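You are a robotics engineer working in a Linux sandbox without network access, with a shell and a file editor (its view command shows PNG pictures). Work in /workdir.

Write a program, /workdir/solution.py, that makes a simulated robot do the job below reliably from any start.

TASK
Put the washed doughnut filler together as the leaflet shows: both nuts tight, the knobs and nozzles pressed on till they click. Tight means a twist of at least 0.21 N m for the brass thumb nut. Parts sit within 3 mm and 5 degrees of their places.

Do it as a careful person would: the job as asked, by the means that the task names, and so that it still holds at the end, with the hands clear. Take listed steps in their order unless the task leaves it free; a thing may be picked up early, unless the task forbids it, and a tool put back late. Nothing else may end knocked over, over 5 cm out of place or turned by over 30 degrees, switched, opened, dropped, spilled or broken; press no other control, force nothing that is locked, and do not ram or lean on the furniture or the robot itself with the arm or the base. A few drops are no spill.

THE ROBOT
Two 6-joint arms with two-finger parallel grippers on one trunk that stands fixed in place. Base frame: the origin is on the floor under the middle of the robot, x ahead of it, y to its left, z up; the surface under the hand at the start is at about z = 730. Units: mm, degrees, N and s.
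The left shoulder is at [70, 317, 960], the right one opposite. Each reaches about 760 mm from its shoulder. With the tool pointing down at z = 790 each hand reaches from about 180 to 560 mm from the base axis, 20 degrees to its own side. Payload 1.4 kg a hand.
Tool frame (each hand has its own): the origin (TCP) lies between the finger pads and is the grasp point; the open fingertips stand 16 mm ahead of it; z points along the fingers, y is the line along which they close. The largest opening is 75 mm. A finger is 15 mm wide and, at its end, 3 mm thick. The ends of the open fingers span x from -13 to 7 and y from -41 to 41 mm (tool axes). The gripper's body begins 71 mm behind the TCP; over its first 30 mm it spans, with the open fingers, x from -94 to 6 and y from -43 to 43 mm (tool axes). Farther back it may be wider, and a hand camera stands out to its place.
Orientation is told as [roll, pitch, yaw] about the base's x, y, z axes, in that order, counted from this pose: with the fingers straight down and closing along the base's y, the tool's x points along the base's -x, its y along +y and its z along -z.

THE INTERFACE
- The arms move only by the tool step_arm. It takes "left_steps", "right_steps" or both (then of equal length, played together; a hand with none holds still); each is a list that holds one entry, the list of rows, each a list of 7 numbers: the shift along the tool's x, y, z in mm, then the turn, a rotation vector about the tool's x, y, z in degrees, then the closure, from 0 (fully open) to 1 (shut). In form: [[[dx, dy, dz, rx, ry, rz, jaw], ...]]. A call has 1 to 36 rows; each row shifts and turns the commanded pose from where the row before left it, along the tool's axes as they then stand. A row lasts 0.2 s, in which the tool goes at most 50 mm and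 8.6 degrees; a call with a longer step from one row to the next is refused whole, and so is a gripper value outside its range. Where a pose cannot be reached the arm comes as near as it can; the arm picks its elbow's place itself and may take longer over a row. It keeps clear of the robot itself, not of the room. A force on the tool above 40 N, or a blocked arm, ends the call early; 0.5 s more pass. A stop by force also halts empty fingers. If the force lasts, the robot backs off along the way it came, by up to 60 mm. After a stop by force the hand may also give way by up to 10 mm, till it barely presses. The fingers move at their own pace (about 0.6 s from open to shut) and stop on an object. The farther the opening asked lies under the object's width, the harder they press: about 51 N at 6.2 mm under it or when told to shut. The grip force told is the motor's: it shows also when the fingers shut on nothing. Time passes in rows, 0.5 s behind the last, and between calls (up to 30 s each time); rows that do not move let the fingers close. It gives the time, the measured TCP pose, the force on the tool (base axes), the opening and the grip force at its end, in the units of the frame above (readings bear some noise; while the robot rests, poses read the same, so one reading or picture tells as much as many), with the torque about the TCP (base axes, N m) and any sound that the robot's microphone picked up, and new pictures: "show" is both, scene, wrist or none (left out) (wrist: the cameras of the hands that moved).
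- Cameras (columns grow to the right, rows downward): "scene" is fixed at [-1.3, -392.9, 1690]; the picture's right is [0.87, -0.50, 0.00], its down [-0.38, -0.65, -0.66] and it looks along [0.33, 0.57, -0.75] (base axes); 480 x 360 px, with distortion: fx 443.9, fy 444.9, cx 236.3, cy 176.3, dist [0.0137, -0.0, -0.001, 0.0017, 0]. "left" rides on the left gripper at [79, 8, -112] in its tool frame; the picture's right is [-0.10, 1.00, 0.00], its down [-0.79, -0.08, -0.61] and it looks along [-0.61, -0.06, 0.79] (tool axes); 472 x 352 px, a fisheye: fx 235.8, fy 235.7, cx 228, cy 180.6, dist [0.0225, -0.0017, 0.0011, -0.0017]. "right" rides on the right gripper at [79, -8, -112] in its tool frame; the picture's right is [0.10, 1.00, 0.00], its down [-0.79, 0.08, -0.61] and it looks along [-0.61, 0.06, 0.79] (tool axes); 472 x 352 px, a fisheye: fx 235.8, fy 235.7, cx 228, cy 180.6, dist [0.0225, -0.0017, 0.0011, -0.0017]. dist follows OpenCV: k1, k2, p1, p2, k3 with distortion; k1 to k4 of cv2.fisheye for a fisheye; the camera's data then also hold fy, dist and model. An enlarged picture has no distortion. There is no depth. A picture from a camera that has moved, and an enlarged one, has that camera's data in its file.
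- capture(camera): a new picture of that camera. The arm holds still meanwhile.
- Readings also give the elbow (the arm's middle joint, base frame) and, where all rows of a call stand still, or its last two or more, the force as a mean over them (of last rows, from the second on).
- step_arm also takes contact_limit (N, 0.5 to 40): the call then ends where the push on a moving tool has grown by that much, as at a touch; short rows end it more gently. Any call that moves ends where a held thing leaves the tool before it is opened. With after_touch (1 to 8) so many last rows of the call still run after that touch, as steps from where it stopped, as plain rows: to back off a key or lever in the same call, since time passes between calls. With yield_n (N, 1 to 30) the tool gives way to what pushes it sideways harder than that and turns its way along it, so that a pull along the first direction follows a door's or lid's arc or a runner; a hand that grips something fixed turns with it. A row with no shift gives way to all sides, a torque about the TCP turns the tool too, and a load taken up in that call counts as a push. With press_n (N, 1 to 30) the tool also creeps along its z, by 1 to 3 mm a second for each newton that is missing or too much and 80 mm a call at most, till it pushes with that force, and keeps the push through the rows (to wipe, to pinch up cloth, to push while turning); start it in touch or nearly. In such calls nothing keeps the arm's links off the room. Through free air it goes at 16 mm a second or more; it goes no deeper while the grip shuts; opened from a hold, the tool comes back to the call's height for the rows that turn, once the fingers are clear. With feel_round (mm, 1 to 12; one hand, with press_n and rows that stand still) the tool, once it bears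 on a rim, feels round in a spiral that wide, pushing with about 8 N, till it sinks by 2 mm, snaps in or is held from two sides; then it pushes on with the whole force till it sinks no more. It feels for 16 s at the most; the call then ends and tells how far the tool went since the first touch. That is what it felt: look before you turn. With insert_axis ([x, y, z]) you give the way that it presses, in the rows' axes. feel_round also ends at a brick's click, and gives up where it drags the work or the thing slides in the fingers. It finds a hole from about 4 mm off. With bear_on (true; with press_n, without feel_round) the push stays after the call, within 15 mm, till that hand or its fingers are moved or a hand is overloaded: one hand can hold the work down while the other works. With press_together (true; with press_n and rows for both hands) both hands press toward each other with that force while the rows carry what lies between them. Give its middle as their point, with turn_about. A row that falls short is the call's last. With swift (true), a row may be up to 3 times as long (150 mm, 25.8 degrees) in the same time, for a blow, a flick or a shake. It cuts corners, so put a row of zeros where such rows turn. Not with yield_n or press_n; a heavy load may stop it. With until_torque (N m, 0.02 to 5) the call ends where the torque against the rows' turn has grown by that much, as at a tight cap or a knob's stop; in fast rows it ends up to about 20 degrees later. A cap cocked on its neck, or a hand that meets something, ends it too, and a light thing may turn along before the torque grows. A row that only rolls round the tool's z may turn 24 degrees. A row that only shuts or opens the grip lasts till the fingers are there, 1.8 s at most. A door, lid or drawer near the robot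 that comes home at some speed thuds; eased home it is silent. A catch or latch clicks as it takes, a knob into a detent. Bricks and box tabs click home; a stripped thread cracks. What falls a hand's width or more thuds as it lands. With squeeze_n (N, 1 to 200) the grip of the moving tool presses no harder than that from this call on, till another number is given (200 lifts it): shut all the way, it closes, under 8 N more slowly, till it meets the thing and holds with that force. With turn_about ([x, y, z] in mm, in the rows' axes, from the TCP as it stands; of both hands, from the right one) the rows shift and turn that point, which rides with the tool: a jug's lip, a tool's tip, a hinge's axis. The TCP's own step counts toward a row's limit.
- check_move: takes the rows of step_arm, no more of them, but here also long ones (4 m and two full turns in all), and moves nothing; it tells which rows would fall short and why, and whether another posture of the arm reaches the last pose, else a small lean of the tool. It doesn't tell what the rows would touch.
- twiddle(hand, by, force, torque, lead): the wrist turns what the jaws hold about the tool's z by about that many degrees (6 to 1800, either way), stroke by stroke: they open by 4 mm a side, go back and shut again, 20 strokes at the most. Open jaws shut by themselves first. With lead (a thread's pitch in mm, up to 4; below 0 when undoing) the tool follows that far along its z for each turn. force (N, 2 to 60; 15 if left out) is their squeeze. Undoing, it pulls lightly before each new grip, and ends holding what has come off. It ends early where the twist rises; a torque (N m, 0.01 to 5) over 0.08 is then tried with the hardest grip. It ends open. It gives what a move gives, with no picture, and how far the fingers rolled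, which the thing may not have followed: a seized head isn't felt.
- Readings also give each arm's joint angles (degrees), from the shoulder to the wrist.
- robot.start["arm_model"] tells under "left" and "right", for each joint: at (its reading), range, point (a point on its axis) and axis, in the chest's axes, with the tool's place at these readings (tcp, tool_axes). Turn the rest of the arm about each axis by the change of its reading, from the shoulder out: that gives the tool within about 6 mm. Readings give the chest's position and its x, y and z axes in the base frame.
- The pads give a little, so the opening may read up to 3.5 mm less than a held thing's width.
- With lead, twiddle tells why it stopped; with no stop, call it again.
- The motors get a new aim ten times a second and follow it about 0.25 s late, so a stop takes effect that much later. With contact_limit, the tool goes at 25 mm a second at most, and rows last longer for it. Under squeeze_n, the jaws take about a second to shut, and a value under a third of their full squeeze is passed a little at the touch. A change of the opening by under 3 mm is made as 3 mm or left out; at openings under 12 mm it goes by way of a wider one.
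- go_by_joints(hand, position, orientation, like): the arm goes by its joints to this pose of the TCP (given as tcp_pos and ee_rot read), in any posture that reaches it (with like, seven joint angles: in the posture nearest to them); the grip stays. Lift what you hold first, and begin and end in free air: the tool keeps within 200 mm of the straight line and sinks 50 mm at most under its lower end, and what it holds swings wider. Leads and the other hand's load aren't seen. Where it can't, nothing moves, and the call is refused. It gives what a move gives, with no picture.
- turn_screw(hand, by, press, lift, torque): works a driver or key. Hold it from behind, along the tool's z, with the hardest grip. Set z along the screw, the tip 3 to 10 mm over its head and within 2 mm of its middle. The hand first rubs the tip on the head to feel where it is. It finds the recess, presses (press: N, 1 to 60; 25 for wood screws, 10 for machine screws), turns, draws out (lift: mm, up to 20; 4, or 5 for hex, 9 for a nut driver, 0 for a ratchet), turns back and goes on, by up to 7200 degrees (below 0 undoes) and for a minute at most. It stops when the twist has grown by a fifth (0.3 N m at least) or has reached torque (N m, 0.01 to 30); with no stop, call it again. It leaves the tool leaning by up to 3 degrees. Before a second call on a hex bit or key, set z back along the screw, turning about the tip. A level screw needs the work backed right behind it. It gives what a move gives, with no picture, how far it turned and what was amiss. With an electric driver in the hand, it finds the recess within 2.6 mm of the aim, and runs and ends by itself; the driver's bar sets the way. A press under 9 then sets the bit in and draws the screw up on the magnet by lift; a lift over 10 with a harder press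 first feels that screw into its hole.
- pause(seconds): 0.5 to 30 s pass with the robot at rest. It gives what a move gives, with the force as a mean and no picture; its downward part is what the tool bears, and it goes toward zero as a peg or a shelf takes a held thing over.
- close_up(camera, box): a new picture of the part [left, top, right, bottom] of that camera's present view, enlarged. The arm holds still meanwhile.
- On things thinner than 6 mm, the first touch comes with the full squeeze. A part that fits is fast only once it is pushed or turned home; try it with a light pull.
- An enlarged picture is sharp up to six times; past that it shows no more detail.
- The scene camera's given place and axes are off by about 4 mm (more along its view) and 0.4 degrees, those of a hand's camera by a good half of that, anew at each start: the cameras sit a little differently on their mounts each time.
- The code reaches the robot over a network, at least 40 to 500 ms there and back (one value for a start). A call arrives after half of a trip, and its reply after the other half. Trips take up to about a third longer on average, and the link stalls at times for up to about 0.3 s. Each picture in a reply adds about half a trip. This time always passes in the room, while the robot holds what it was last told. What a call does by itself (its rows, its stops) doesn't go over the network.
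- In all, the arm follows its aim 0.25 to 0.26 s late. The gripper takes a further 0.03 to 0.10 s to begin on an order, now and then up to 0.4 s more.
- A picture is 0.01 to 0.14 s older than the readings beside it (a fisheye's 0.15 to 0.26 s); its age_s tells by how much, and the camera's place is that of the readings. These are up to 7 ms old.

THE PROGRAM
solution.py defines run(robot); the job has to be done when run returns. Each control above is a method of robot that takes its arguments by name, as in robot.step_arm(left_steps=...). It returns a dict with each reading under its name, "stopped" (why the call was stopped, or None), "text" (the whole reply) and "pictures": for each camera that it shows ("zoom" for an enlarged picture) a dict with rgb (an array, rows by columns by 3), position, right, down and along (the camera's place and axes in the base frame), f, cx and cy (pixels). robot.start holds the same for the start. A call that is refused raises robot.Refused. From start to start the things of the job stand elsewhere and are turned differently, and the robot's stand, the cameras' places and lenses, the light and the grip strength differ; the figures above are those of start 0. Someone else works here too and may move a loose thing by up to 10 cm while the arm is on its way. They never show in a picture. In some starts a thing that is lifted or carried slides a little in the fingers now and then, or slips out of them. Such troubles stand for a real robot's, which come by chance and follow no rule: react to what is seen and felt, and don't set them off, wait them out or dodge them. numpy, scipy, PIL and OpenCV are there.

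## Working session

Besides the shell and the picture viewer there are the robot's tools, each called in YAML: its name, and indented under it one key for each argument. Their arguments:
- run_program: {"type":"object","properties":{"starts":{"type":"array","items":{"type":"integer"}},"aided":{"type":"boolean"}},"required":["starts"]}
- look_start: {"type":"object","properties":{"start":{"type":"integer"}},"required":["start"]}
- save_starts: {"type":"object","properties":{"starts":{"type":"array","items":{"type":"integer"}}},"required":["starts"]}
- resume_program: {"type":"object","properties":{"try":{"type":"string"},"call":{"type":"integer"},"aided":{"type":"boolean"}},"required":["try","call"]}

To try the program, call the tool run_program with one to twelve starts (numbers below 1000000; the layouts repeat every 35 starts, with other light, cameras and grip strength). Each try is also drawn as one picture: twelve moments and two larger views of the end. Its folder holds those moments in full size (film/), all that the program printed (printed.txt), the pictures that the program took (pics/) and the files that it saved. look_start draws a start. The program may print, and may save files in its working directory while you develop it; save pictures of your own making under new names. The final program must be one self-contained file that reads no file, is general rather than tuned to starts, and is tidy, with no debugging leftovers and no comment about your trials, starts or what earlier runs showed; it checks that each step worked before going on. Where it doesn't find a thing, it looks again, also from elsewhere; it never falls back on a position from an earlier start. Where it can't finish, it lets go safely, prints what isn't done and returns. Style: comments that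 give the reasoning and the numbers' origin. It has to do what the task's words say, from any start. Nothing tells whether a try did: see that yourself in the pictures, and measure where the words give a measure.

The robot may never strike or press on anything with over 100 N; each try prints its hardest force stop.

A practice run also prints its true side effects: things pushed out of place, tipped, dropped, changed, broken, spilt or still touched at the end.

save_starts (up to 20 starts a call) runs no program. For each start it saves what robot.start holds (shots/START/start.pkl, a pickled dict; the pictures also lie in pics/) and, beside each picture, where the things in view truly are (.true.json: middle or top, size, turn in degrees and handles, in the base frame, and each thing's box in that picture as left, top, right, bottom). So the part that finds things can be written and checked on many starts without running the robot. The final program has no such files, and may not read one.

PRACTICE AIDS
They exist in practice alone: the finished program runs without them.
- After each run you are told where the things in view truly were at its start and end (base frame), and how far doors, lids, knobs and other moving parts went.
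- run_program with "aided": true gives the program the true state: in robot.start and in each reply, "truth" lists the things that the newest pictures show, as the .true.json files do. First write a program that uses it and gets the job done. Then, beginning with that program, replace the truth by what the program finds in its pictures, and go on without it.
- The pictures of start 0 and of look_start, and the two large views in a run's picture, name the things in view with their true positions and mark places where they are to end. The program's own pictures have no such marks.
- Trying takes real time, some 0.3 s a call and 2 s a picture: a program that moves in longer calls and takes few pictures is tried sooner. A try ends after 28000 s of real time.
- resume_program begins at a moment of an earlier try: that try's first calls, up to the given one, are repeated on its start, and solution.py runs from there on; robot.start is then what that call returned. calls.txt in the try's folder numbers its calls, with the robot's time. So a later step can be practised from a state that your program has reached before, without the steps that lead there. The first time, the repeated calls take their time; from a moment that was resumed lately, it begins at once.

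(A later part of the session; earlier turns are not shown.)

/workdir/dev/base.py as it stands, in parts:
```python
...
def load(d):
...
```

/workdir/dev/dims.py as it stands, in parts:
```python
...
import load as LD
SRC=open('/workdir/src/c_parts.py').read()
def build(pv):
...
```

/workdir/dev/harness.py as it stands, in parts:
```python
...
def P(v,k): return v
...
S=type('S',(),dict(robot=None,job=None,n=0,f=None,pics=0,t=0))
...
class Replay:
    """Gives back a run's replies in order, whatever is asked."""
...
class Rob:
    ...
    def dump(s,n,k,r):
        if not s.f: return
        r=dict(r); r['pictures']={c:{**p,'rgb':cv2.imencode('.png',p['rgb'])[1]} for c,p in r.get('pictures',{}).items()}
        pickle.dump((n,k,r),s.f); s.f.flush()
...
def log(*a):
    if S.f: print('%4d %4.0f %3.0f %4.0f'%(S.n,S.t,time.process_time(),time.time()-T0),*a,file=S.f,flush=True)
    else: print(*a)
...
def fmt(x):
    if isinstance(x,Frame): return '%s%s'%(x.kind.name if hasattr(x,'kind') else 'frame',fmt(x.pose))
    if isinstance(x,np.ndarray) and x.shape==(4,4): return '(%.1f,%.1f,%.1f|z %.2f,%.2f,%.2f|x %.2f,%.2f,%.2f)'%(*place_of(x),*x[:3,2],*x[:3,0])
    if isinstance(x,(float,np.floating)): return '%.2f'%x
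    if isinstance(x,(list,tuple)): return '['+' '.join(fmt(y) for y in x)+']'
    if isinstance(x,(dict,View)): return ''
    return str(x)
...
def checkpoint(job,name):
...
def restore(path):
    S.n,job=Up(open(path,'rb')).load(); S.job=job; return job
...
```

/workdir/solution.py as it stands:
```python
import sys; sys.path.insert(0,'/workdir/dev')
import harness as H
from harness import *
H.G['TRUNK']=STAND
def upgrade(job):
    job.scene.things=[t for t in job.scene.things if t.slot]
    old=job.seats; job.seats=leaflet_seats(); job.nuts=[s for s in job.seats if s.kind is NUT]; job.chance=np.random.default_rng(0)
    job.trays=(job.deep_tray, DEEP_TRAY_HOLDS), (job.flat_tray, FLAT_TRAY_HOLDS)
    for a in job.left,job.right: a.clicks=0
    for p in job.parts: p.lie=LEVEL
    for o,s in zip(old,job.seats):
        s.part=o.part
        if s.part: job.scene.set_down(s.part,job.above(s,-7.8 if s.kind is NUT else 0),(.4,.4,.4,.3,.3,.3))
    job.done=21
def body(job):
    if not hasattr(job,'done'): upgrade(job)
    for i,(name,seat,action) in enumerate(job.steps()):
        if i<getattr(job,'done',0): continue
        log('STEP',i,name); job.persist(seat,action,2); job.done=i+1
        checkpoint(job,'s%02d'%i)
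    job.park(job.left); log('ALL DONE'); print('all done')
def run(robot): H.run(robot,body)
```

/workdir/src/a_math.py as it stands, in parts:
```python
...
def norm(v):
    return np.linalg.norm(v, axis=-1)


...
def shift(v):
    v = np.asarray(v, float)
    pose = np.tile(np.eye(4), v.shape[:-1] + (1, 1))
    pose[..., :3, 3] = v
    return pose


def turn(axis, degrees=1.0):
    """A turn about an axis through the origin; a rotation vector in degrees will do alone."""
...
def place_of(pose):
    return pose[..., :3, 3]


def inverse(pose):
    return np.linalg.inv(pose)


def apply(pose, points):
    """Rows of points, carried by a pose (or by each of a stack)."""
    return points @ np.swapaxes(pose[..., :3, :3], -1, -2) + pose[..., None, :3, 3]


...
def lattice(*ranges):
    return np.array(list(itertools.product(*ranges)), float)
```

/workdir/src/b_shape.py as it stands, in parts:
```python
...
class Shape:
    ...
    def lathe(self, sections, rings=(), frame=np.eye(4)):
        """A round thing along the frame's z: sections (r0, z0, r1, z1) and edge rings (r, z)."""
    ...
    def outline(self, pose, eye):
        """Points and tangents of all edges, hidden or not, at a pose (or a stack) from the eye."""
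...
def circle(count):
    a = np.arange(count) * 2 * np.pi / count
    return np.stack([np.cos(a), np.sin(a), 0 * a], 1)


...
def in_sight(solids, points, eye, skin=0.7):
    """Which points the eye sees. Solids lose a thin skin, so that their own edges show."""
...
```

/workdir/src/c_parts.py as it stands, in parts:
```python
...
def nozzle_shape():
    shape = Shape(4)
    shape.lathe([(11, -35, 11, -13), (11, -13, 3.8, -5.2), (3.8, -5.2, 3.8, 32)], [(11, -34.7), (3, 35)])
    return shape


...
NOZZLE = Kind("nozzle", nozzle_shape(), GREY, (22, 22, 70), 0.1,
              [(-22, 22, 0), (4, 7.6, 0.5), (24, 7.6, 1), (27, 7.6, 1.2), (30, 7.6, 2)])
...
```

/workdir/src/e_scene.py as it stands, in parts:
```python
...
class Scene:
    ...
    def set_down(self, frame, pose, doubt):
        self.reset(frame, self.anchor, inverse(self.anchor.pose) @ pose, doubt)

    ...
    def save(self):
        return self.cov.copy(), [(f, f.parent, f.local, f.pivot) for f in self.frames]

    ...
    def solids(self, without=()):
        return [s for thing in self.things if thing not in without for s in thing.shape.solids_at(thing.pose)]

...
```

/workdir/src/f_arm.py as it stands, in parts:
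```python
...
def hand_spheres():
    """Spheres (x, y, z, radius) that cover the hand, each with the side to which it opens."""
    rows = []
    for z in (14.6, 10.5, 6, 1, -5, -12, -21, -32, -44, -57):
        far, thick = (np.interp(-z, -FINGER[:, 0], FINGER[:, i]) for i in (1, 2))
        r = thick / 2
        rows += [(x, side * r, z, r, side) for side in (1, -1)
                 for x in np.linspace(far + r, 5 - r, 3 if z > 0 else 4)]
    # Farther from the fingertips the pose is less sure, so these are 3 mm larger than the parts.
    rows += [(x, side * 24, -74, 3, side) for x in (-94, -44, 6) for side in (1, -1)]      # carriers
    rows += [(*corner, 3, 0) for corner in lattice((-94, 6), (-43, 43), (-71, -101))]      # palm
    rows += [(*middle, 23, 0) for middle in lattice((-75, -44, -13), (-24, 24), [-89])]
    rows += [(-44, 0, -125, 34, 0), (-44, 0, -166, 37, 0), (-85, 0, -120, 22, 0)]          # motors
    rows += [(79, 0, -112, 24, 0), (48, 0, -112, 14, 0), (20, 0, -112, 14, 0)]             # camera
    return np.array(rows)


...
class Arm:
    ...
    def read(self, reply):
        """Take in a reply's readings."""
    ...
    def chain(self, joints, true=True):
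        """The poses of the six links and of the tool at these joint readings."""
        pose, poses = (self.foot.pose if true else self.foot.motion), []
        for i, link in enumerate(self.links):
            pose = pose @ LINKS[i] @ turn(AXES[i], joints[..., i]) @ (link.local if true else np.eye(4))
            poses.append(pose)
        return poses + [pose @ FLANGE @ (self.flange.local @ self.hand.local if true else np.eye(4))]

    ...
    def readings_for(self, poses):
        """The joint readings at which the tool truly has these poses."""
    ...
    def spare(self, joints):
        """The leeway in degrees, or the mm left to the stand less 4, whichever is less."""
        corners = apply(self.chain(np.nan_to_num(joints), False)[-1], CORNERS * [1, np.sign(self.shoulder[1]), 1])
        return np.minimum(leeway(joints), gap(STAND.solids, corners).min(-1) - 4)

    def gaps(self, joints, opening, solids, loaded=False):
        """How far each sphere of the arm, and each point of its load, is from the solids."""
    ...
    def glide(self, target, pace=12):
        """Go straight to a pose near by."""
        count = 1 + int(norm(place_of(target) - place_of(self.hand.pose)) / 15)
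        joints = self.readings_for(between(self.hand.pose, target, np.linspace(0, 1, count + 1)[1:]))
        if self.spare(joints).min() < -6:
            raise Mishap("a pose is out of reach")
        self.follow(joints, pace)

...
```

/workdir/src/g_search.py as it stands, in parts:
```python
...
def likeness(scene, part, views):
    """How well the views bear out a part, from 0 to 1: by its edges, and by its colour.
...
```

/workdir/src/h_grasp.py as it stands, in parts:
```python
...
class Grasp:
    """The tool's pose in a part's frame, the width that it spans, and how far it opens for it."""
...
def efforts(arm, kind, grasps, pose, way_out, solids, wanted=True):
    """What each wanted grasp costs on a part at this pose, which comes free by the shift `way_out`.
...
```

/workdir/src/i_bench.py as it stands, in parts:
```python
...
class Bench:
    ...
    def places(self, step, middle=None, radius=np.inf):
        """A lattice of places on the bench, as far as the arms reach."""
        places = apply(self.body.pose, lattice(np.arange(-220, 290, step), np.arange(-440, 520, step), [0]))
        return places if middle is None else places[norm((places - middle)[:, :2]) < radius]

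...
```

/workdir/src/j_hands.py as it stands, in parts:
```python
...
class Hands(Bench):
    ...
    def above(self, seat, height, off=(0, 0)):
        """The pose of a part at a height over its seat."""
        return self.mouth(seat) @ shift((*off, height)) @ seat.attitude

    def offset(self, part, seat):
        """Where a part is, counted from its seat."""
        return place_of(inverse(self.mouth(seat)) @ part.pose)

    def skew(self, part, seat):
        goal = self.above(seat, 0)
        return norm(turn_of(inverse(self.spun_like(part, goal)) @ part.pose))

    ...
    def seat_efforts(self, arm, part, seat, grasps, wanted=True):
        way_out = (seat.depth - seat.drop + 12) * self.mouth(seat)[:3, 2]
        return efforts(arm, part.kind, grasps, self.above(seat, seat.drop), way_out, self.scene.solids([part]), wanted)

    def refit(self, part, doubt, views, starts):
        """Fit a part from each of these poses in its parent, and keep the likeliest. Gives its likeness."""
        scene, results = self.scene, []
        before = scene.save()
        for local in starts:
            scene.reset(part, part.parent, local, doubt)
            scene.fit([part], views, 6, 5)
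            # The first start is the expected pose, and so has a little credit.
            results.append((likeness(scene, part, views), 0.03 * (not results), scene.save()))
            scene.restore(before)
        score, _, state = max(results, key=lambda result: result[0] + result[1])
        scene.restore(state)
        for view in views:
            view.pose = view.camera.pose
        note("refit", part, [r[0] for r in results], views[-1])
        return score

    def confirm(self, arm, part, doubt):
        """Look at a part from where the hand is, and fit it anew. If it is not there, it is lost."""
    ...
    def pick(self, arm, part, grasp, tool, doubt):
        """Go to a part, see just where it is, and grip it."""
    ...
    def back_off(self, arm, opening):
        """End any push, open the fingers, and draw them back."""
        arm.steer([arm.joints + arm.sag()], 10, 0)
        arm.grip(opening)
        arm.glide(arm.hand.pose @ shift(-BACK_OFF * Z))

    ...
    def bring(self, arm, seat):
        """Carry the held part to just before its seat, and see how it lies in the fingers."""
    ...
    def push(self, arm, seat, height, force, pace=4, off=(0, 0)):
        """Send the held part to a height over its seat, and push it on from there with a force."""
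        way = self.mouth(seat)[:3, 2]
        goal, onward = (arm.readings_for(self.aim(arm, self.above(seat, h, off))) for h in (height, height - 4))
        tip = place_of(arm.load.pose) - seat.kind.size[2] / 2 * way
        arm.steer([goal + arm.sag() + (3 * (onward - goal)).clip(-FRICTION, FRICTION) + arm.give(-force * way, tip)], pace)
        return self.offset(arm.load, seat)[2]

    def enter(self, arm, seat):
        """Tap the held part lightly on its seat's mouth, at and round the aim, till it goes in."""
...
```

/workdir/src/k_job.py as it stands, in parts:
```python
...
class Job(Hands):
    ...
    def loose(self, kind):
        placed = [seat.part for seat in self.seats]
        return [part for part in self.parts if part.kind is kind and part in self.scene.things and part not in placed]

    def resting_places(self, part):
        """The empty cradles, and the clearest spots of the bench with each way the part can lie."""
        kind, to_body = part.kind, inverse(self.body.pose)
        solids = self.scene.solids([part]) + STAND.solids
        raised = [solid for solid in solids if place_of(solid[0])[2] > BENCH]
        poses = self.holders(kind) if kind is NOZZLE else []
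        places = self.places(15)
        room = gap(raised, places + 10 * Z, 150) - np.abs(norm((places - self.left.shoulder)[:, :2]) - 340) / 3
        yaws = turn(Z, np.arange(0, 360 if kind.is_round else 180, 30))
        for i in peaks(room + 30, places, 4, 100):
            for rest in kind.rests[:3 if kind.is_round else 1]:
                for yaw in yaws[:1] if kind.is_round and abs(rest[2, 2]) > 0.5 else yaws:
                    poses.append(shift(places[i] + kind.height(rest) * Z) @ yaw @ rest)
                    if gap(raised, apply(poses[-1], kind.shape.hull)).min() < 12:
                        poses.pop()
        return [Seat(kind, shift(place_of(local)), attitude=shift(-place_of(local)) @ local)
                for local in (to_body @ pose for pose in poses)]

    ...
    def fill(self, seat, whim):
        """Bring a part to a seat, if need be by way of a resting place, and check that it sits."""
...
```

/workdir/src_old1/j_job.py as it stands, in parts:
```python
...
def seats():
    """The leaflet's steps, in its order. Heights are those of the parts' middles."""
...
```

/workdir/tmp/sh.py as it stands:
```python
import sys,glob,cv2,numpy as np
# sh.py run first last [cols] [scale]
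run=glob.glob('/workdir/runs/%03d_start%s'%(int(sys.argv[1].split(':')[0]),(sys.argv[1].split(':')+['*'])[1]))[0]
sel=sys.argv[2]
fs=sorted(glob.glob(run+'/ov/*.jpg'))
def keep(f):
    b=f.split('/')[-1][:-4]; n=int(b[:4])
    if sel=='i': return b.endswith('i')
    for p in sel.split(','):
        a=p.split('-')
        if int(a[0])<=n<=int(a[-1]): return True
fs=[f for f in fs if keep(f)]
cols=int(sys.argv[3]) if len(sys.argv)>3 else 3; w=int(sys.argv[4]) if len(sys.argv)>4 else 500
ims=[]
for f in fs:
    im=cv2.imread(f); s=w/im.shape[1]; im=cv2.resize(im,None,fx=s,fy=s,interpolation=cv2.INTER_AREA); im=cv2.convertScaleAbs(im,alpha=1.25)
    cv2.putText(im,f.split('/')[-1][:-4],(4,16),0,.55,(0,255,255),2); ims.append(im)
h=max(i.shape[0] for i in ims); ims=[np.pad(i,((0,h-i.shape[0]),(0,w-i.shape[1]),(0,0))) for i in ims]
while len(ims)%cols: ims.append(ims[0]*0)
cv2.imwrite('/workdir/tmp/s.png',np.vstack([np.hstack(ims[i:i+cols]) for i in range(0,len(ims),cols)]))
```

```bash
cd /workdir; cat > lg <<'E'
#!/bin/bash
# lg RUN [start] : the log without the routine lines
grep -v -e go_by -e settle -e '  look' runs/$(printf %03d $((10#$1)))_start${2:-*}/dev.log | cut -c1-${W:-190}
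E
chmod +x lg; ./lg 27 | head -90
```

```text
 634    0   0    1 resumed /workdir/runs/023_start4/ck_s15.pkl
 634    0   0    1 STEP 21 put on a nozzle
 634    0   2    3 plan left False 2.63 nozzle(413.8,19.1,750.8|z -0.99,-0.15,0.01|x 0.01,0.00,1.00) (11.0,0.0,30.5|z -0.98,0.00,-0.22|x -0.22,0.00,0.98) (322.0,218.4,780.6|z -1.00,0.00,-0.0
 638 1102   3    8   refit nozzle(414.0,19.4,750.9|z -0.99,-0.15,0.00|x 0.00,-0.00,1.00) [0.53 0.39 0.08 0.33 -0.00]
 638 1102   3    8 pick nozzle(414.0,19.4,750.9|z -0.99,-0.15,0.00|x 0.00,-0.00,1.00) (383.9,14.8,761.9|z 0.21,0.03,-0.98|x -0.97,-0.15,-0.21) [ 0.13  0.3  -0.05  0.03 -0.21  0.12] 3.30
 641 1107   3   11 gripped 6.50 7.60
 645 1114   4   19   refit nozzle(289.4,218.3,784.3|z -1.00,0.00,-0.00|x -0.00,-0.00,1.00) [0.11 0.05 0.14 0.03 0.08 0.02 0.26 0.08 0.18]
 647 1117   4   21   refit nozzle(300.4,218.6,780.1|z -1.00,0.00,-0.00|x -0.00,-0.01,1.00) [0.26 0.06 0.14 0.13 0.10]
 647 1117   4   21 inhand [-0.14  0.04 -3.94  0.02 -0.19  0.07] 1.44
 650 1122   4   26 tap [0. 0. 0.] [ 0.8   0.28 17.94] [ 0.67  1.86 15.44] [-4.10 -0.50 1.50]
 655 1130   4   32 tap [0. 0. 0.] [-0.41 -0.06 17.32] [ 0.29  0.94 14.89] [-3.90 -0.90 2.10]
 657 1132   4   34   refit nozzle(299.9,217.8,780.9|z -1.00,-0.00,-0.01|x -0.01,-0.01,1.00) [0.23]
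 661 1139   4   39 tap [1.3 0.  0. ] [ 1.4  -0.54 16.93] [ 2.43 -0.02 11.01] [-4.20 0.30 1.80]
 662 1141   4   40 press 2 [1.14 0.52 9.54] 1.84 [-4.20 -1.30 3.60]
 663 1143   4   46 press 6 [ 0.79 -0.08  5.2 ] 1.14 [-14.50 -0.50 4.20]
 664 1145   4   50 press 6 [ 0.81 -0.08  5.19] 1.14 [-12.10 -0.60 4.80]
 665 1147   4   59 press 10 [ 0.71 -0.49  3.75] 0.79 [-17.00 -0.50 3.80]
 666 1150   4   68 press 14 [ 0.7  -0.68  2.42] 0.65 [-22.00 -0.20 2.40]
 667 1153   4   77 press 18 [ 0.83 -0.82  1.06] 0.54 [-25.80 -2.30 2.10]
 668 1156   4   87   call step_arm {} STOP stopped in row 10 (left hand): the arm was blocked (hand on something outside); the commanded pose is now the measured one stops so far: 1 F=[0.5, 
 669 1156   4   88 MISHAP stopped in row 10 (left hand): the arm was blocked (hand on something outside); the commanded pose is now the measured one
 670 1158   4   89   call step_arm stops so far: 1 F=[1.3, 0.4, -1.3] T=[-0.02, 0.06, -0.01] w=6.5
 671 1165   5   94   call step_arm stops so far: 1 F=[1.4, 3.3, -0.1] T=[-0.05, 0.06, -0.06] w=6.5
 673 1165   6   96   refit nozzle(170.6,651.2,762.1|z -0.99,0.00,-0.13|x -0.13,-0.00,0.99) [0.28 0.05 0.12 0.07 0.30 0.04 0.05 0.03 0.34]
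 674 1168   6   98   call step_arm stops so far: 1 F=[-1.1, -1.5, 3.3] T=[0.01, -0.22, -0.03] w=6.5
 675 1168   6   99   refit nozzle(175.4,648.1,752.5|z -1.00,-0.00,-0.01|x -0.01,0.00,1.00) [0.32 0.03 0.21 0.07 0.14]
 675 1168   6   99 inhand [-0.07 -0.02 -4.   -0.01 -8.39 -0.04] 12.83
 676 1170   6  100   call step_arm stops so far: 1 F=[-0.8, -1.8, 4.6] T=[-0.05, -0.24, -0.03] w=6.5
 677 1172   6  101   call step_arm stops so far: 1 F=[-0.5, -1.3, 5.3] T=[-0.1, -0.24, -0.03] w=6.5
 678 1173   6  102   call step_arm stops so far: 1 F=[-0.4, -1.4, 3.5] T=[-0.1, -0.25, -0.02] w=6.5
 679 1174   6  103   call step_arm stops so far: 1 F=[0.7, -0.1, 4.7] T=[-0.07, -0.2, -0.03] w=6.5
 680 1176   6  104   call step_arm stops so far: 1 F=[-1.4, -1.9, 6.8] T=[-0.02, -0.39, -0.06] w=6.5
 681 1177   6  105   call step_arm stops so far: 1 F=[-0.8, -2.0, 2.6] T=[0.01, -0.17, 0.04] w=6.5
 682 1178   6  105   call step_arm stops so far: 1 F=[-0.29, -0.45, 1.4] T=[0.01, 0.01, -0.07] w=22.3
 683 1180   6  106   call step_arm stops so far: 1 F=[0.5, -0.4, -0.6] T=[-0.01, -0.01, 0.04] w=22.3
 683 1180   8  108 plan left False 3.87 nozzle(174.7,649.1,740.5|z -1.00,0.00,-0.00|x 0.00,-0.00,-1.00) (7.4,0.0,34.3|z -0.98,0.00,-0.17|x -0.17,0.00,0.98) (322.0,218.4,780.6|z -1.00,0.00,-0
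 684 1183   8  109   call step_arm stops so far: 1 F=[0.22, -0.06, -0.79] T=[-0.01, 0.01, 0.02] w=22.3
 685 1185   8  110   call step_arm stops so far: 1 F=[-0.7, 0.6, -0.8] T=[0.05, 0.02, 0.0] w=22.3
 687 1185   9  112   refit nozzle(175.6,649.1,740.5|z -1.00,-0.02,0.00|x -0.00,-0.00,-1.00) [0.14 0.10 0.00 0.15 0.02]
 687 1185   9  112 MISHAP the nozzle is not where it was
 687 1185   9  112 Traceback (most recent call last):
  File "/workdir/dev/harness.py", line 115, in run
    body(job)
    ~~~~^^^^^
  File "solution.py", line 19, in body
    log('STEP',i,name); job.persist(seat,action,2); job.done=i+1
                        ~~~~~~~~~~~^^^^^^^^^^^^^^^
  File "/workdir/src/k_job.py", line 228, in persist
    return action(2.0 * count)
  File "/workdir/src/k_job.py", line 116, in fill
    self.pick(arm, part, grasp, tool, SUNK if self.is_in(part, seat) else part.lie)
    ~~~~~~~~~^^^^^^^^^^^^^^^^^^^^^^^^^^^^^^^^^^^^^^^^^^^^^^^^^^^^^^^^^^^^^^^^^^^^^^
  File "/workdir/src/j_hands.py", line 94, in pick
    self.confirm(arm, part, doubt)
    ~~~~~~~~~~~~^^^^^^^^^^^^^^^^^^
  File "/workdir/src/j_hands.py", line 88, in confirm
    raise Mishap(f"the {part.kind.name} is not where it was")
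harness.Mishap: the nozzle is not where it was
```

```bash
cd /workdir; python tmp/sh.py 27 638,644-647,657 3 520; ls runs/027_start4/ov | head -20; python - <<'E'
import sys; sys.path.insert(0,'/workdir/dev')
from harness import *
f=open('/workdir/runs/027_start4/log.pkl','rb'); L=[]
while True:
    try: L.append(pickle.load(f))
    except EOFError: break
for i in range(27,36):
    n,k,r=L[i]
    st=np.array(k['left_steps'][0]) if 'left_steps' in k else np.zeros((0,7))
    print(634+i,n,len(st),st[:,:6].sum(0),r['left_tcp_pos'],r['left_ee_rot'],r['left_contact_force'],r['left_wrist_torque'],r['left_grip_width'])
print(L[34][2]['text'][:600])
E
```

```text
0637.jpg
0638.jpg
0638r.jpg
0644.jpg
0645.jpg
0645r.jpg
0647.jpg
0647r.jpg
0657.jpg
0657r.jpg
0672.jpg
0673.jpg
0673r.jpg
0675.jpg
0675r.jpg
0686.jpg
0687.jpg
0687r.jpg
661 step_arm 8 [-18.25  -1.12   2.17   0.2   -1.9   -0.35] [265.3, 232.8, 788.4] [5.0, -8.9, -2.0] [-4.2, 0.3, 1.8] [-0.01, -0.23, 0.03] 6.5
662 step_arm 6 [-14.6   -0.75   3.36  -0.08  -0.84  -0.1 ] [266.9, 233.3, 788.9] [5.2, -6.6, -2.4] [-4.2, -1.3, 3.6] [0.05, -0.18, -0.05] 6.5
663 step_arm 10 [-35.49  -5.59   1.04   0.49  -7.11  -1.2 ] [271.1, 232.5, 788.0] [5.1, -7.3, -2.1] [-14.5, -0.5, 4.2] [0.1, -1.47, -0.01] 6.5
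664 step_arm 4 [-0.49  0.06  0.17  0.13  0.01 -0.03] [271.1, 232.5, 788.0] [5.0, -7.3, -2.1] [-12.1, -0.6, 4.8] [0.11, -1.27, -0.01] 6.5
665 step_arm 10 [-34.42  -5.47   1.14   0.82  -7.08  -1.44] [272.5, 232.0, 787.6] [5.0, -7.7, -1.9] [-17.0, -0.5, 3.8] [0.09, -1.36, 0.02] 6.5
666 step_arm 10 [-34.68  -5.47   1.58   0.71  -7.04  -1.57] [273.8, 231.7, 787.4] [5.1, -8.0, -1.7] [-22.0, -0.2, 2.4] [-0.02, -1.7, 0.11] 6.5
667 step_arm 10 [-34.89  -5.68   2.06   0.59  -7.    -1.7 ] [275.1, 231.5, 787.2] [5.0, -8.4, -1.6] [-25.8, -2.3, 2.1] [0.08, -1.99, 0.05] 6.5
668 step_arm 10 [-35.21  -5.6    2.59   0.72  -6.97  -1.85] [259.3, 232.6, 788.0] [4.8, -5.0, -1.9] [0.5, -0.4, 0.8] [0.01, 0.1, 0.01] 6.5
669 go_by_joints 0 [0. 0. 0. 0. 0. 0.] [258.0, 232.6, 787.6] [4.7, -4.7, -1.9] [2.0, -0.5, -1.2] [0.0, 0.03, 0.01] 6.5
time_s: 1155.6
left_tcp_pos: [259.3, 232.6, 788.0]
left_ee_rot: [4.8, -5.0, -1.9]
left_contact_force: [0.5, -0.4, 0.8]
left_wrist_torque: [0.01, 0.1, 0.01]
left_grip_width: 6.5
left_finger_force: 49.5
left_joint angles: [19.8, 11.1, 0.0, 141.0, 24.7, 96.1, 18.0]
left_elbow: [127.1, 276.1, 1219.0]
right_tcp_pos: [293.8, -411.7, 1001.7]
right_ee_rot: [-0.1, -0.4, -25.1]
right_contact_force: [-0.9, 0.3, -0.1]
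right_wrist_torque: [0.02, -0.04, 0.02]
right_grip_width: 74.9
right_finger_force: 0.1
right_joint angles: [-25.4, 6.5, 0.0, 92.7, 80.4, 90.1, -0.3]
right_elbow: [105.2, -321.1, 1222.2]
left
```

View /workdir/tmp/s.png

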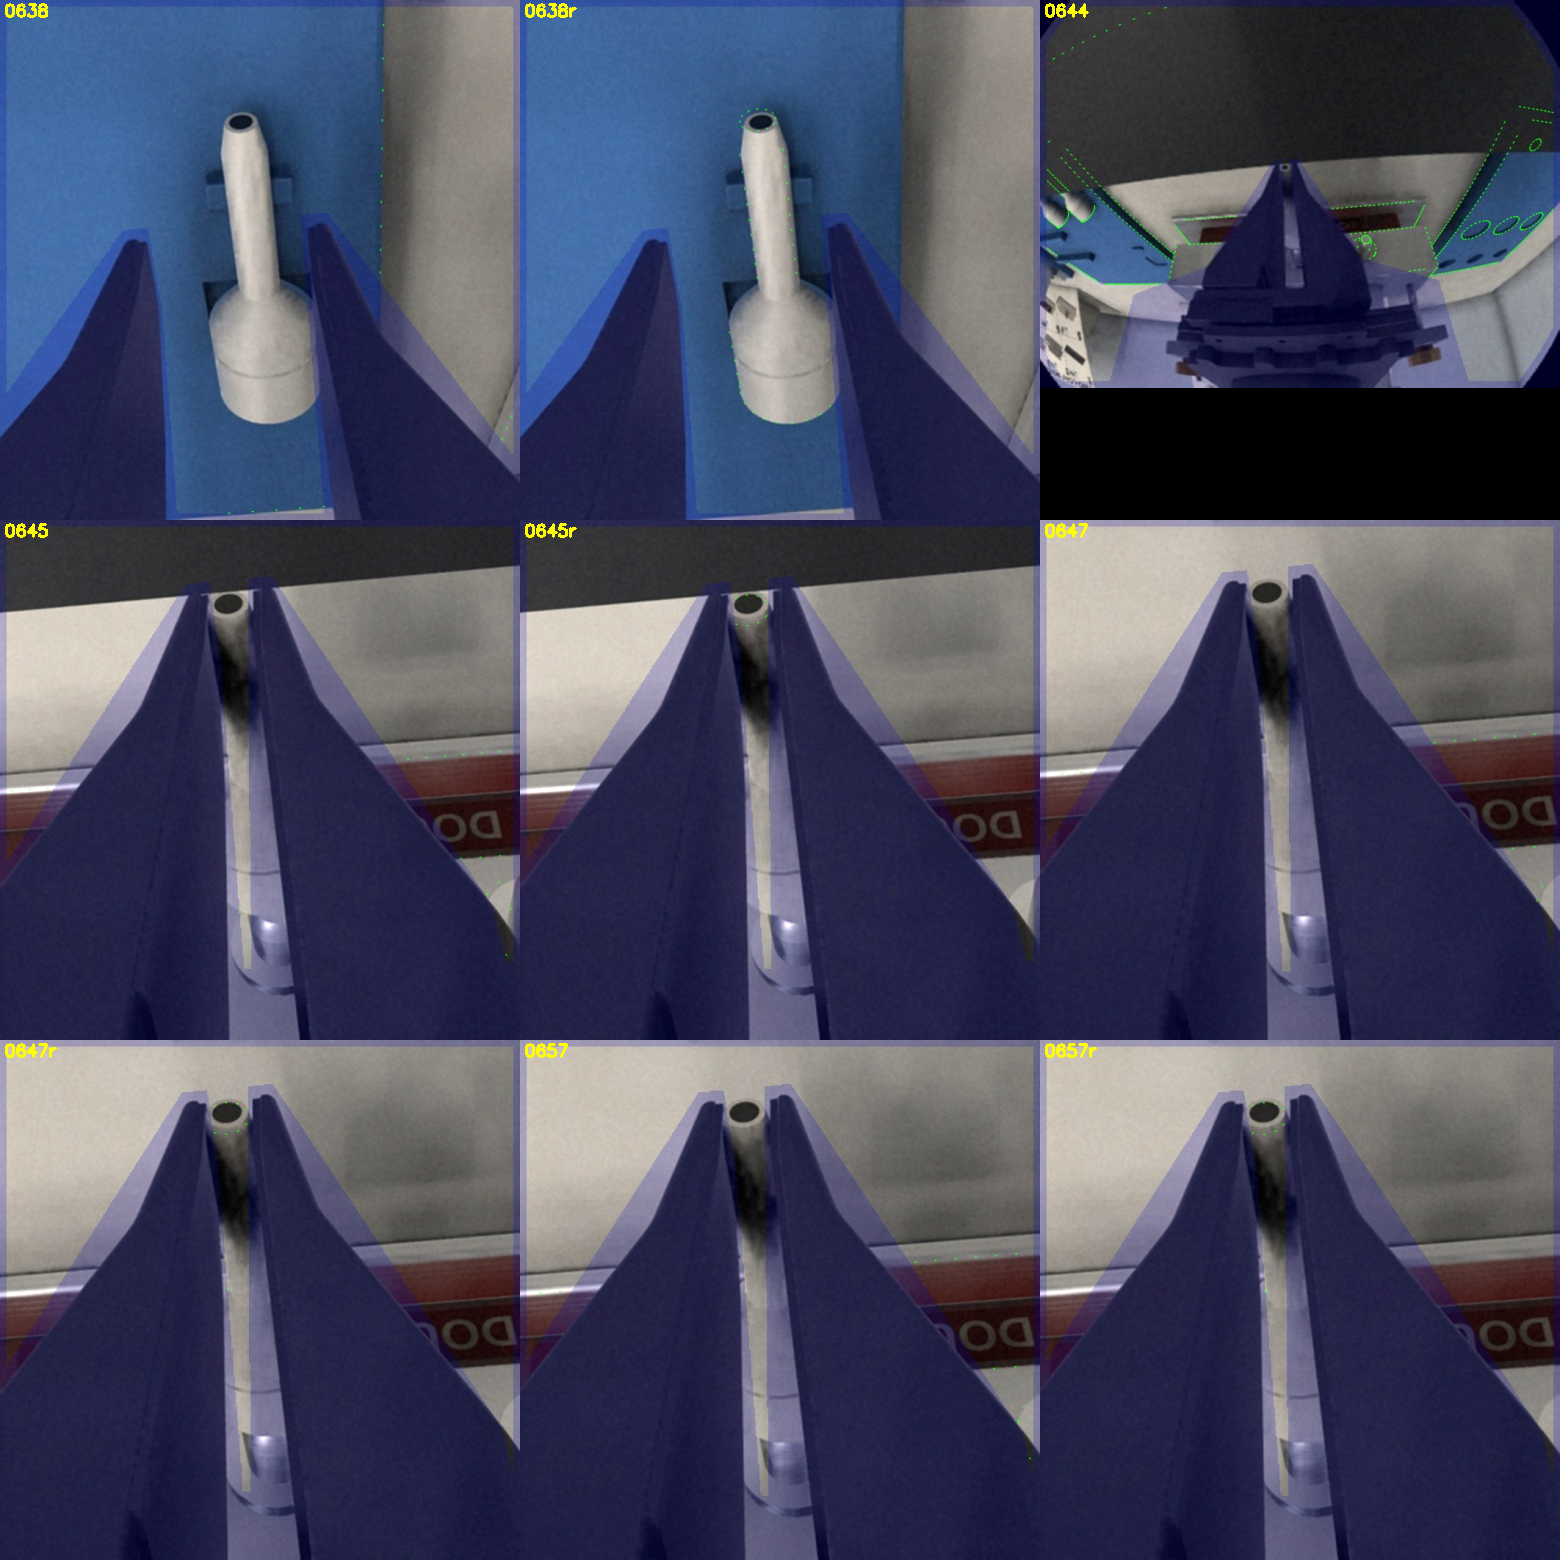

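```bash
cd /workdir; cat > tmp/t9.py <<'E'
import sys; sys.path.insert(0,'/workdir/dev'); sys.path.insert(0,'/workdir')
import harness as H
from harness import *
import solution
rp=Replay('/workdir/runs/027_start4'); S.robot=Rob(rp); job=restore('/workdir/runs/023_start4/ck_s15.pkl'); solution.upgrade(job); a=job.left
H.log=lambda *a:None
V={}
def nt(w,*x):
    if w=='refit': V[S.n]=(x[-1],inverse(x[0].pose)@x[-1].pose)
    if w in('press','tap'):
        g=a.gaps(a.joints,a.opening,job.scene.solids([a.load]))[:len(HAND)]; i=g.argmin()
        pl=job.seats[6].part
        c=apply(inverse(a.hand.pose)@job.body.pose,np.array([[-25,0,123.],[-25,0,135]]))
        print(S.n,w,g[i],HAND[i],fmt(inverse(job.body.pose)@a.hand.pose),c)
H.note=nt
try: job.fill(job.seats[-3],0)
except Exception as e: print(e)
pickle.dump({k:(v.image,v.focal,v.centre,T) for k,(v,T) in V.items()},open('/workdir/tmp/nz.pkl','wb'))
E
python tmp/t9.py; cat tmp/fing.py | head -30
```

```text
650 tap 15.407139203889617 [-94. -43. -71.   3.   0.] (-117.1,1.8,58.9|z 0.20,0.01,-0.98|x -0.98,0.01,-0.20) [[-102.97   -0.7   -44.5 ]
 [-105.35   -0.55  -56.26]]
655 tap 14.837446015478768 [-94. -43. -71.   3.   0.] (-116.5,0.9,58.5|z 0.20,0.01,-0.98|x -0.98,0.01,-0.20) [[-102.58    0.51  -44.86]
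 [-104.98    0.7   -56.62]]
661 tap 12.99637550134139 [-78.31 -11.   -57.    11.    -1.  ] (-112.9,-0.3,60.2|z 0.22,0.01,-0.98|x -0.98,-0.00,-0.22) [[ -99.5     0.73  -42.02]
 [-102.14    0.88  -53.73]]
662 press 8.450059619120253 [-78.31  11.   -57.    11.     1.  ] (-111.1,0.4,60.0|z 0.18,0.02,-0.98|x -0.98,0.01,-0.18) [[-96.08   1.04 -46.3 ]
 [-98.25   1.26 -58.1 ]]
663 press 5.083616780658552 [-78.31 -11.   -57.    11.    -1.  ] (-106.8,-0.4,59.3|z 0.19,0.02,-0.98|x -0.98,0.00,-0.19) [[-92.6    1.19 -46.66]
 [-94.92   1.38 -58.44]]
664 press 5.076718896426449 [-78.31 -11.   -57.    11.    -1.  ] (-106.8,-0.3,59.3|z 0.19,0.01,-0.98|x -0.98,0.00,-0.19) [[-92.58   1.09 -46.64]
 [-94.9    1.27 -58.41]]
665 press 4.105962167029013 [-78.31 -11.   -57.    11.    -1.  ] (-105.4,-0.8,59.0|z 0.20,0.01,-0.98|x -0.98,-0.00,-0.20) [[-91.59   1.28 -46.59]
 [-93.99   1.45 -58.35]]
666 press 3.1131056241272717 [-78.31 -11.   -57.    11.    -1.  ] (-104.2,-1.2,58.9|z 0.20,0.02,-0.98|x -0.98,-0.01,-0.20) [[-90.6    1.37 -46.55]
 [-93.05   1.55 -58.3 ]]
667 press 2.277247707253693 [-78.31 -11.   -57.    11.    -1.  ] (-102.8,-1.3,58.8|z 0.21,0.02,-0.98|x -0.98,-0.01,-0.21) [[-89.66   1.31 -46.28]
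 [-92.19   1.47 -58.01]]
stopped in row 10 (left hand): the arm was blocked (hand on something outside); the commanded pose is now the measured one
import sys; sys.path.insert(0,'dev'); sys.path.insert(0,'.')
from fit0 import *
angs=np.arange(25,68,1.0)  # angle from tool z toward -x of the epipolar plane
res=[]
for s in (1,2,4,7,8,11,12,16):
    L=load(f'runs/009_start{s}')
    for h in ('left','right'):
        rowsd=[]
        for i,(n,k,r) in enumerate(L):
            if n=='close_up' and k['camera']==h:
                rd=[x[2] for x in L[:i] if x[0]=='step_arm'][-1]; M=rpose(rd,h); w=rd[h+'_grip_width']
                c=Cam(r['pictures']['zoom']); c.T=inv(M)@c.T; e=c.T[:3,3]
                g=cv2.GaussianBlur(c.rgb.max(2).astype(np.float32),(0,0),.8)
                dark=np.median(g[400:460,100:380]); 
                out=[]
                for a in angs:
                    sl=np.linspace(-.8,.8,1601); d=np.stack([-np.sin(np.radians(a))+0*sl,sl,np.cos(np.radians(a))+0*sl],1)
                    uv=c.proj(e+100*d); p=samp(g,uv[None])[0]; valid=(uv[:,0]>2)&(uv[:,0]<469)&(uv[:,1]>1)
                    m=(p<dark*1.7)|~valid
                    ed=[]
                    for side in (-1,1):
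                        mid=np.argmin(abs(sl-(side*(w/2+3)-e[1])/(150 if a<33 else 125)))
                        idx=np.flatnonzero(m&valid&(side*(sl+e[1]/130)>0.01)); 
                        if len(idx)==0: ed+=[np.nan]*2; continue
                        j=idx[np.argmin(abs(idx-mid))]; lo=j;hi=j
                        while lo>0 and m[lo]: lo-=1
                        while hi<1600 and m[hi]: hi+=1
                        def sub(j):
                            if j<12 or j>1588: return np.nan
                            gg=np.abs(np.gradient(cv2.GaussianBlur(p[j-12:j+13][None],(0,0),1.5)[0])); return sl[j-12+np.argmax(gg)]
```

```bash
cd /workdir; ls runs/027_start4/film; python - <<'E'
import cv2
im=cv2.imread('/workdir/runs/027_start4/film.png'); print(im.shape)
import glob
f=sorted(glob.glob('/workdir/runs/027_start4/film/*')); print(cv2.imread(f[-2]).shape)
E
```

```text
00_1095s.png
01_1095s.png
02_1095s.png
03_1153s.png
04_1153s.png
05_1153s.png
06_1153s.png
07_1153s.png
08_1153s.png
09_1185s.png
10_1185s.png
11_1185s.png
(1000, 1280, 3)
(400, 640, 3)
```

```bash
cd /workdir; python - <<'E'
def sub(f,a,b,n=1):
    s=open('src/'+f).read(); assert s.count(a)>=1,(f,a); open('src/'+f,'w').write(s.replace(a,b) if n==0 else s.replace(a,b,n))
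sub('f_arm.py','''    # Farther from the fingertips the pose is less sure, so these are 3 mm larger than the parts.
    rows += [(x, side * 24, -74, 3, side) for x in (-94, -44, 6) for side in (1, -1)]      # carriers
''','''    rows += [(x, side * y, z, 2, side) for x, z in ((-85, -48), (-93, -55), (-93, -63))    # the fingers' heels
             for y in (2, 20) for side in (1, -1)]
    # Farther from the fingertips the pose is less sure, so these are 3 mm larger than the parts.
    rows += [(x, side * 24, -74, 3, side) for x in (-94, -44, 6) for side in (1, -1)]      # carriers
''')
sub('c_parts.py','''    shape.lathe([(11, -35, 11, -13), (11, -13, 3.8, -5.2), (3.8, -5.2, 3.8, 32)], [(11, -34.7), (3, 35)])
''','''    shape.lathe([(11, -35, 11, -13), (11, -13, 3.8, -5.2), (3.8, -5.2, 3.8, 27), (3.8, 27, 2.7, 35)],
                [(11, -34.7), (11, P(-22, 'g')), (2.7, 35), (1.8, 35)])
''')
E
cat > tmp/t10.py <<'E'
import sys; sys.path.insert(0,'/workdir/dev')
from harness import *
V=pickle.load(open('/workdir/tmp/nz.pkl','rb')); ims=[]
im,f,c,T=V[638]
im=cv2.convertScaleAbs(cv2.resize(im,None,fx=3,fy=3,interpolation=cv2.INTER_CUBIC),alpha=1.3)
p,t=NOZZLE.shape.outline(np.eye(4),place_of(T)); p=p[in_sight(NOZZLE.shape.solids,p,place_of(T))]
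l=apply(inverse(T),p); u=l[:,:2]/l[:,2:]*f+c
for q in u: cv2.circle(im,tuple(np.round((q+.5)*3).astype(int)),2,(0,255,0),-1)
cv2.imwrite('/workdir/tmp/s.png',im[250:1200,450:950,::-1])
E
python tmp/t10.py
```

```text
(no output)
```

View /workdir/tmp/s.png

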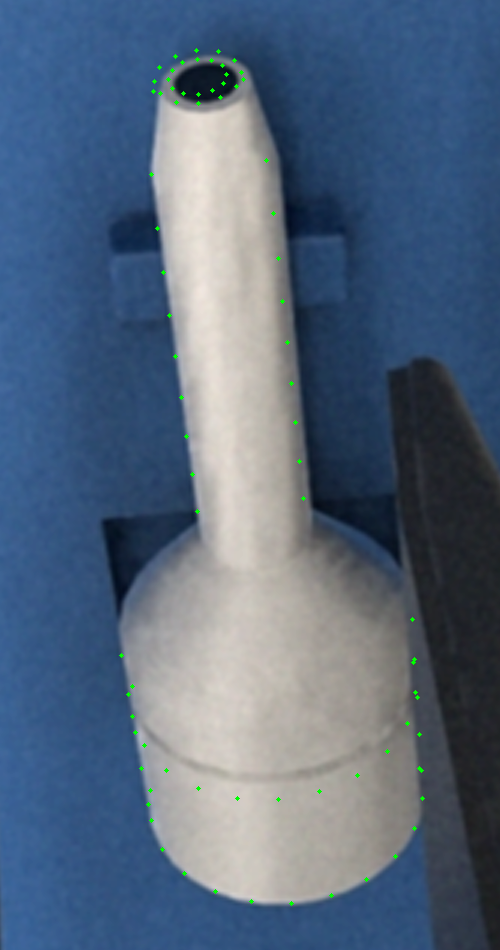

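```bash
cd /workdir; python - <<'E'
def sub(f,a,b,n=1):
    s=open('src/'+f).read(); assert s.count(a)>=1,(f,a); open('src/'+f,'w').write(s.replace(a,b) if n==0 else s.replace(a,b,n))
sub('c_parts.py','''(11, -13, 3.8, -5.2), (3.8, -5.2, 3.8, 27), (3.8, 27, 2.7, 35)],
                [(11, -34.7), (11, P(-22, 'g')), (2.7, 35), (1.8, 35)])''','''(11, -13, 3.9, -5.2), (3.9, -5.2, 3.9, 27), (3.9, 27, 2.7, 35)],
                [(11, -34.7), (11, -19.2), (2.7, 35), (1.9, 35)])''')
sub('c_parts.py','7.6,','7.8,',0)
sub('j_hands.py','''            scene.fit([part], views, 6, 5)
            # The first start is the expected pose, and so has a little credit.
            results.append((likeness(scene, part, views), 0.03 * (not results), scene.save()))
''','''            samples = scene.fit([part], views, 6, 5)[part][1]
            # The first start is the expected pose: another has to match some five samples more.
            results.append((likeness(scene, part, views), (0.02 + 5 / (samples + 1)) * (not results), scene.save()))
''')
sub('k_job.py','''        places = self.places(15)
        room = gap(raised, places + 10 * Z, 150) - np.abs(norm((places - self.left.shoulder)[:, :2]) - 340) / 3
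''','''        places = apply(self.body.pose, lattice(range(-130, 200, 15), range(-420, 430, 15), [0]))
        room = gap(raised, places + 10 * Z, 150) - np.abs(norm((places - self.left.shoulder)[:, :2]) - 340) / 3
''')
E
python - <<'E'
s=open('/workdir/solution.py').read()
a=s.index("    for i,(name")
s=s[:a]+'''    arm=job.left; seat=job.seats[-3]; part=job.loose(NOZZLE)[2]
    g=Grasp(shift(27*Z)@turn(Y,70)@DOWN@shift((1,0,-11.5)),7.8,23)
    c,t=efforts(arm,NOZZLE,[g],part.pose,35*Z,job.scene.solids([part])); log(c,job.seat_efforts(arm,part,seat,[g])[0])
    job.pick(arm,part,g,t[0],LEVEL); arm.glide(shift(35*Z)@arm.hand.pose)
    job.bring(arm,seat); job.enter(arm,seat)
    checkpoint(job,'in')
    h=job.offset(part,seat)[2]
    for f in (1,1,2,3,5,7,9,11,13,15,17,19,20,21,22,24):
        h=job.push(arm,seat,h-3,f,6)
        log(f,job.offset(part,seat),job.skew(part,seat),arm.reply['left_contact_force'],arm.reply['left_wrist_torque'],arm.aims-arm.joints)
        if arm.clicks: break
    job.scene.set_down(part,job.above(seat,0),SUNK); arm.load=None; job.back_off(arm,23); job.confirm(arm,part,SUNK); log(job.offset(part,seat),job.skew(part,seat))
def run(robot): H.run(robot,body)
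'''
open('/workdir/solution.py','w').write(s)
E
```

```text
(no output)
```

resume_program:
  try: "023_start4"
  call: 634

```text
start 4: the program ran to its end; ended at 1108 s after 8 calls; force stops 0; side effects: filler nozzle3 is still touched; picture: runs/028_start4/film.png
truly, at the start (base frame, mm): red valve ball middle [497.0, 622.0, 739.0], turned 110.0 degrees; steel barrel middle [540.0, 481.0, 760.0], turned 145.0 degrees; white piston middle [482.0, 545.0, 796.0], turned -92.0 degrees; red valve ball middle [304.0, 204.0, 739.0], turned 5.0 degrees; steel barrel middle [557.0, 354.0, 760.0], turned 45.0 degrees; white piston middle [481.0, 490.0, 796.0], turned -92.0 degrees; red valve ball middle [324.0, 617.0, 739.0], turned 177.0 degrees; steel barrel middle [232.0, 350.0, 760.0], turned 117.0 degrees; white piston middle [479.0, 435.0, 796.0], turned -92.0 degrees; grey clamp plate middle [372.0, -106.0, 760.0], turned 8.0 degrees; red press bar middle [382.0, -173.0, 760.0], turned 8.0 degrees; black knob middle [317.0, 550.0, 763.0], turned -92.0 degrees; white nozzle middle [269.0, -46.0, 750.0], turned -82.0 degrees; black knob middle [316.0, 495.0, 762.0], turned -92.0 degrees; white nozzle middle [261.0, 8.0, 750.0], turned -82.0 degrees; black knob middle [314.0, 440.0, 762.0], turned -92.0 degrees
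truly, at the end (base frame, mm): steel barrel middle [374.0, 280.0, 827.0], turned 86.0 degrees; white piston middle [374.0, 170.0, 860.0], turned -135.0 degrees; steel barrel middle [374.0, 170.0, 827.0], turned 106.0 degrees; white piston middle [374.0, 280.0, 860.0], turned -75.0 degrees; steel barrel middle [374.0, 225.0, 827.0], turned -167.0 degrees; white piston middle [374.0, 226.0, 860.0], turned -64.0 degrees; grey clamp plate middle [374.0, 225.0, 859.0], turned -90.0 degrees; red press bar middle [374.0, 225.0, 902.0], turned -90.0 degrees; black knob middle [374.0, 170.0, 921.0], turned 105.0 degrees; white nozzle middle [269.0, -46.0, 750.0], turned -82.0 degrees; black knob middle [374.0, 280.0, 921.0], turned -30.0 degrees; white nozzle middle [261.0, 8.0, 750.0], turned -82.0 degrees; black knob middle [374.0, 226.0, 921.0], turned -75.0 degrees; white nozzle middle [394.0, 28.0, 783.0], turned -82.0 degrees; brass thumb nut middle [375.0, 327.0, 873.0], turned 162.0 degrees; brass thumb nut middle [375.0, 123.0, 873.0], turned 119.0 degrees
nt call last):
  File "/workdir/dev/harness.py", line 115, in run
    body(job)
    ~~~~^^^^^
  File "solution.py", line 21, in body
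    job.bring(arm,seat); job.enter(arm,seat)
    ~~~~~~~~~^^^^^^^^^^
  File "/workdir/src/j_hands.py", line 132, in bring
    raise Mishap(f"the {part.kind.name} cannot be brought there as it is held")
harness.Mishap: the nozzle cannot be brought there as it is held
```

```bash
cd /workdir; ./lg 28 | head -50
```

```text
 634    0   1    1 resumed /workdir/runs/023_start4/ck_s15.pkl
 634    0   1    1 [0.59] [inf]
 638 1100   1    7   refit nozzle(414.4,19.7,750.9|z -0.99,-0.14,0.01|x 0.01,0.00,1.00) [0.55 0.24 0.15 0.25 0.04]
 638 1100   1    7 pick nozzle(414.4,19.7,750.9|z -0.99,-0.14,0.01|x 0.01,0.00,1.00) (383.0,15.2,761.6|z 0.33,0.05,-0.94|x -0.93,-0.13,-0.33) [ 0.6   0.82  0.16 -0.02  0.16 -0.3 ] 3.06
 641 1106   1   11 gripped 6.50 7.80
 642 1108   1   13 Traceback (most recent call last):
  File "/workdir/dev/harness.py", line 115, in run
    body(job)
    ~~~~^^^^^
  File "solution.py", line 21, in body
    job.bring(arm,seat); job.enter(arm,seat)
    ~~~~~~~~~^^^^^^^^^^
  File "/workdir/src/j_hands.py", line 132, in bring
    raise Mishap(f"the {part.kind.name} cannot be brought there as it is held")
harness.Mishap: the nozzle cannot be brought there as it is held
```

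```bash
cd /workdir; python - <<'E'
import sys; sys.path.insert(0,'/workdir/dev'); sys.path.insert(0,'/workdir')
from harness import *
import solution
job=restore('/workdir/runs/023_start4/ck_s15.pkl'); solution.upgrade(job); arm=job.left; seat=job.seats[-3]; part=job.loose(NOZZLE)[2]
for h in (27,30):
  for t in (10,12.5,15,17.5,20):
    g=shift(h*Z)@turn(Y,90-t)@DOWN@shift((1,0,-11.5)); o=[]
    for lift,back in ((0,0),(28,0),(0,45)):
        j=arm.readings_for(job.above(seat,lift)@turn(Z,0)@g@shift(-back*Z)); j2=arm.readings_for(job.above(seat,lift)@turn(Z,180)@g@shift(-back*Z))
        if np.isnan(j).any() or arm.chain(j)[-1][2,2]>0: j=j2
        o+=[arm.spare(j),arm.gaps(j,8,job.scene.solids([part])).min()]
    print(h,t,np.array(o))
E
sed -i 's/shift(27\*Z)@turn(Y,70)/shift(30*Z)@turn(Y,73)/' solution.py
```

```text
27 10 [19.97 -4.92 17.32 20.   26.   12.73]
27 12.5 [13.5  -1.55 12.08 20.   24.88 18.32]
27 15 [ 7.22  2.33  6.66 20.   18.55 20.  ]
27 17.5 [ 1.48  7.15  1.07 20.   12.58 20.  ]
27 20 [-4.24 12.03 -4.66 20.    7.94 20.  ]
30 10 [18.83 -4.09 17.27 20.   26.   15.73]
30 12.5 [12.69 -0.39 12.03 20.   22.22 20.  ]
30 15 [ 7.01  4.45  6.61 20.   15.93 20.  ]
30 17.5 [ 1.45  9.4   1.02 20.   10.02 20.  ]
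30 20 [-4.28 14.36 -4.72 20.    5.71 20.  ]
```

resume_program:
  try: "023_start4"
  call: 634

```text
start 4: the program ran to its end; ended at 1143 s after 29 calls; force stops 0; side effects: filler nozzle3 is still touched; picture: runs/029_start4/film.png
truly, at the start (base frame, mm): red valve ball middle [497.0, 622.0, 739.0], turned 110.0 degrees; steel barrel middle [540.0, 481.0, 760.0], turned 145.0 degrees; white piston middle [482.0, 545.0, 796.0], turned -92.0 degrees; red valve ball middle [304.0, 204.0, 739.0], turned 5.0 degrees; steel barrel middle [557.0, 354.0, 760.0], turned 45.0 degrees; white piston middle [481.0, 490.0, 796.0], turned -92.0 degrees; red valve ball middle [324.0, 617.0, 739.0], turned 177.0 degrees; steel barrel middle [232.0, 350.0, 760.0], turned 117.0 degrees; white piston middle [479.0, 435.0, 796.0], turned -92.0 degrees; grey clamp plate middle [372.0, -106.0, 760.0], turned 8.0 degrees; red press bar middle [382.0, -173.0, 760.0], turned 8.0 degrees; black knob middle [317.0, 550.0, 763.0], turned -92.0 degrees; white nozzle middle [269.0, -46.0, 750.0], turned -82.0 degrees; black knob middle [316.0, 495.0, 762.0], turned -92.0 degrees; white nozzle middle [261.0, 8.0, 750.0], turned -82.0 degrees; black knob middle [314.0, 440.0, 762.0], turned -92.0 degrees
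truly, at the end (base frame, mm): steel barrel middle [374.0, 280.0, 827.0], turned 86.0 degrees; white piston middle [374.0, 280.0, 860.0], turned -75.0 degrees; steel barrel middle [374.0, 225.0, 827.0], turned -167.0 degrees; white piston middle [374.0, 226.0, 860.0], turned -64.0 degrees; grey clamp plate middle [374.0, 225.0, 859.0], turned -90.0 degrees; red press bar middle [374.0, 225.0, 902.0], turned -90.0 degrees; black knob middle [374.0, 170.0, 921.0], turned 105.0 degrees; white nozzle middle [269.0, -46.0, 750.0], turned -82.0 degrees; black knob middle [374.0, 280.0, 921.0], turned -30.0 degrees; white nozzle middle [261.0, 8.0, 750.0], turned -82.0 degrees; black knob middle [374.0, 226.0, 921.0], turned -75.0 degrees; white nozzle middle [291.0, 226.0, 779.0], turned -91.0 degrees; brass thumb nut middle [375.0, 327.0, 873.0], turned 162.0 degrees; brass thumb nut middle [375.0, 123.0, 873.0], turned 119.0 degrees; short mould end middle [261.0, -368.0, 775.0], turned 0.0 degrees; copper divider middle [355.0, -360.0, 769.0], turned 0.0 degrees
arm.py", line 227, in steer
    self.play(np.transpose([np.interp(marks, way, angles) for angles in aims.T]), **options)
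    ~~~~~~~~~^^^^^^^^^^^^^^^^^^^^^^^^^^^^^^^^^^^^^^^^^^^^^^^^^^^^^^^^^^^^^^^^^^^^^^^^^^^^^^^
  File "/workdir/src/f_arm.py", line 201, in play
    raise Mishap(stopped)
harness.Mishap: stopped in row 7 (left hand): the arm was blocked; the commanded pose is now the measured one
```

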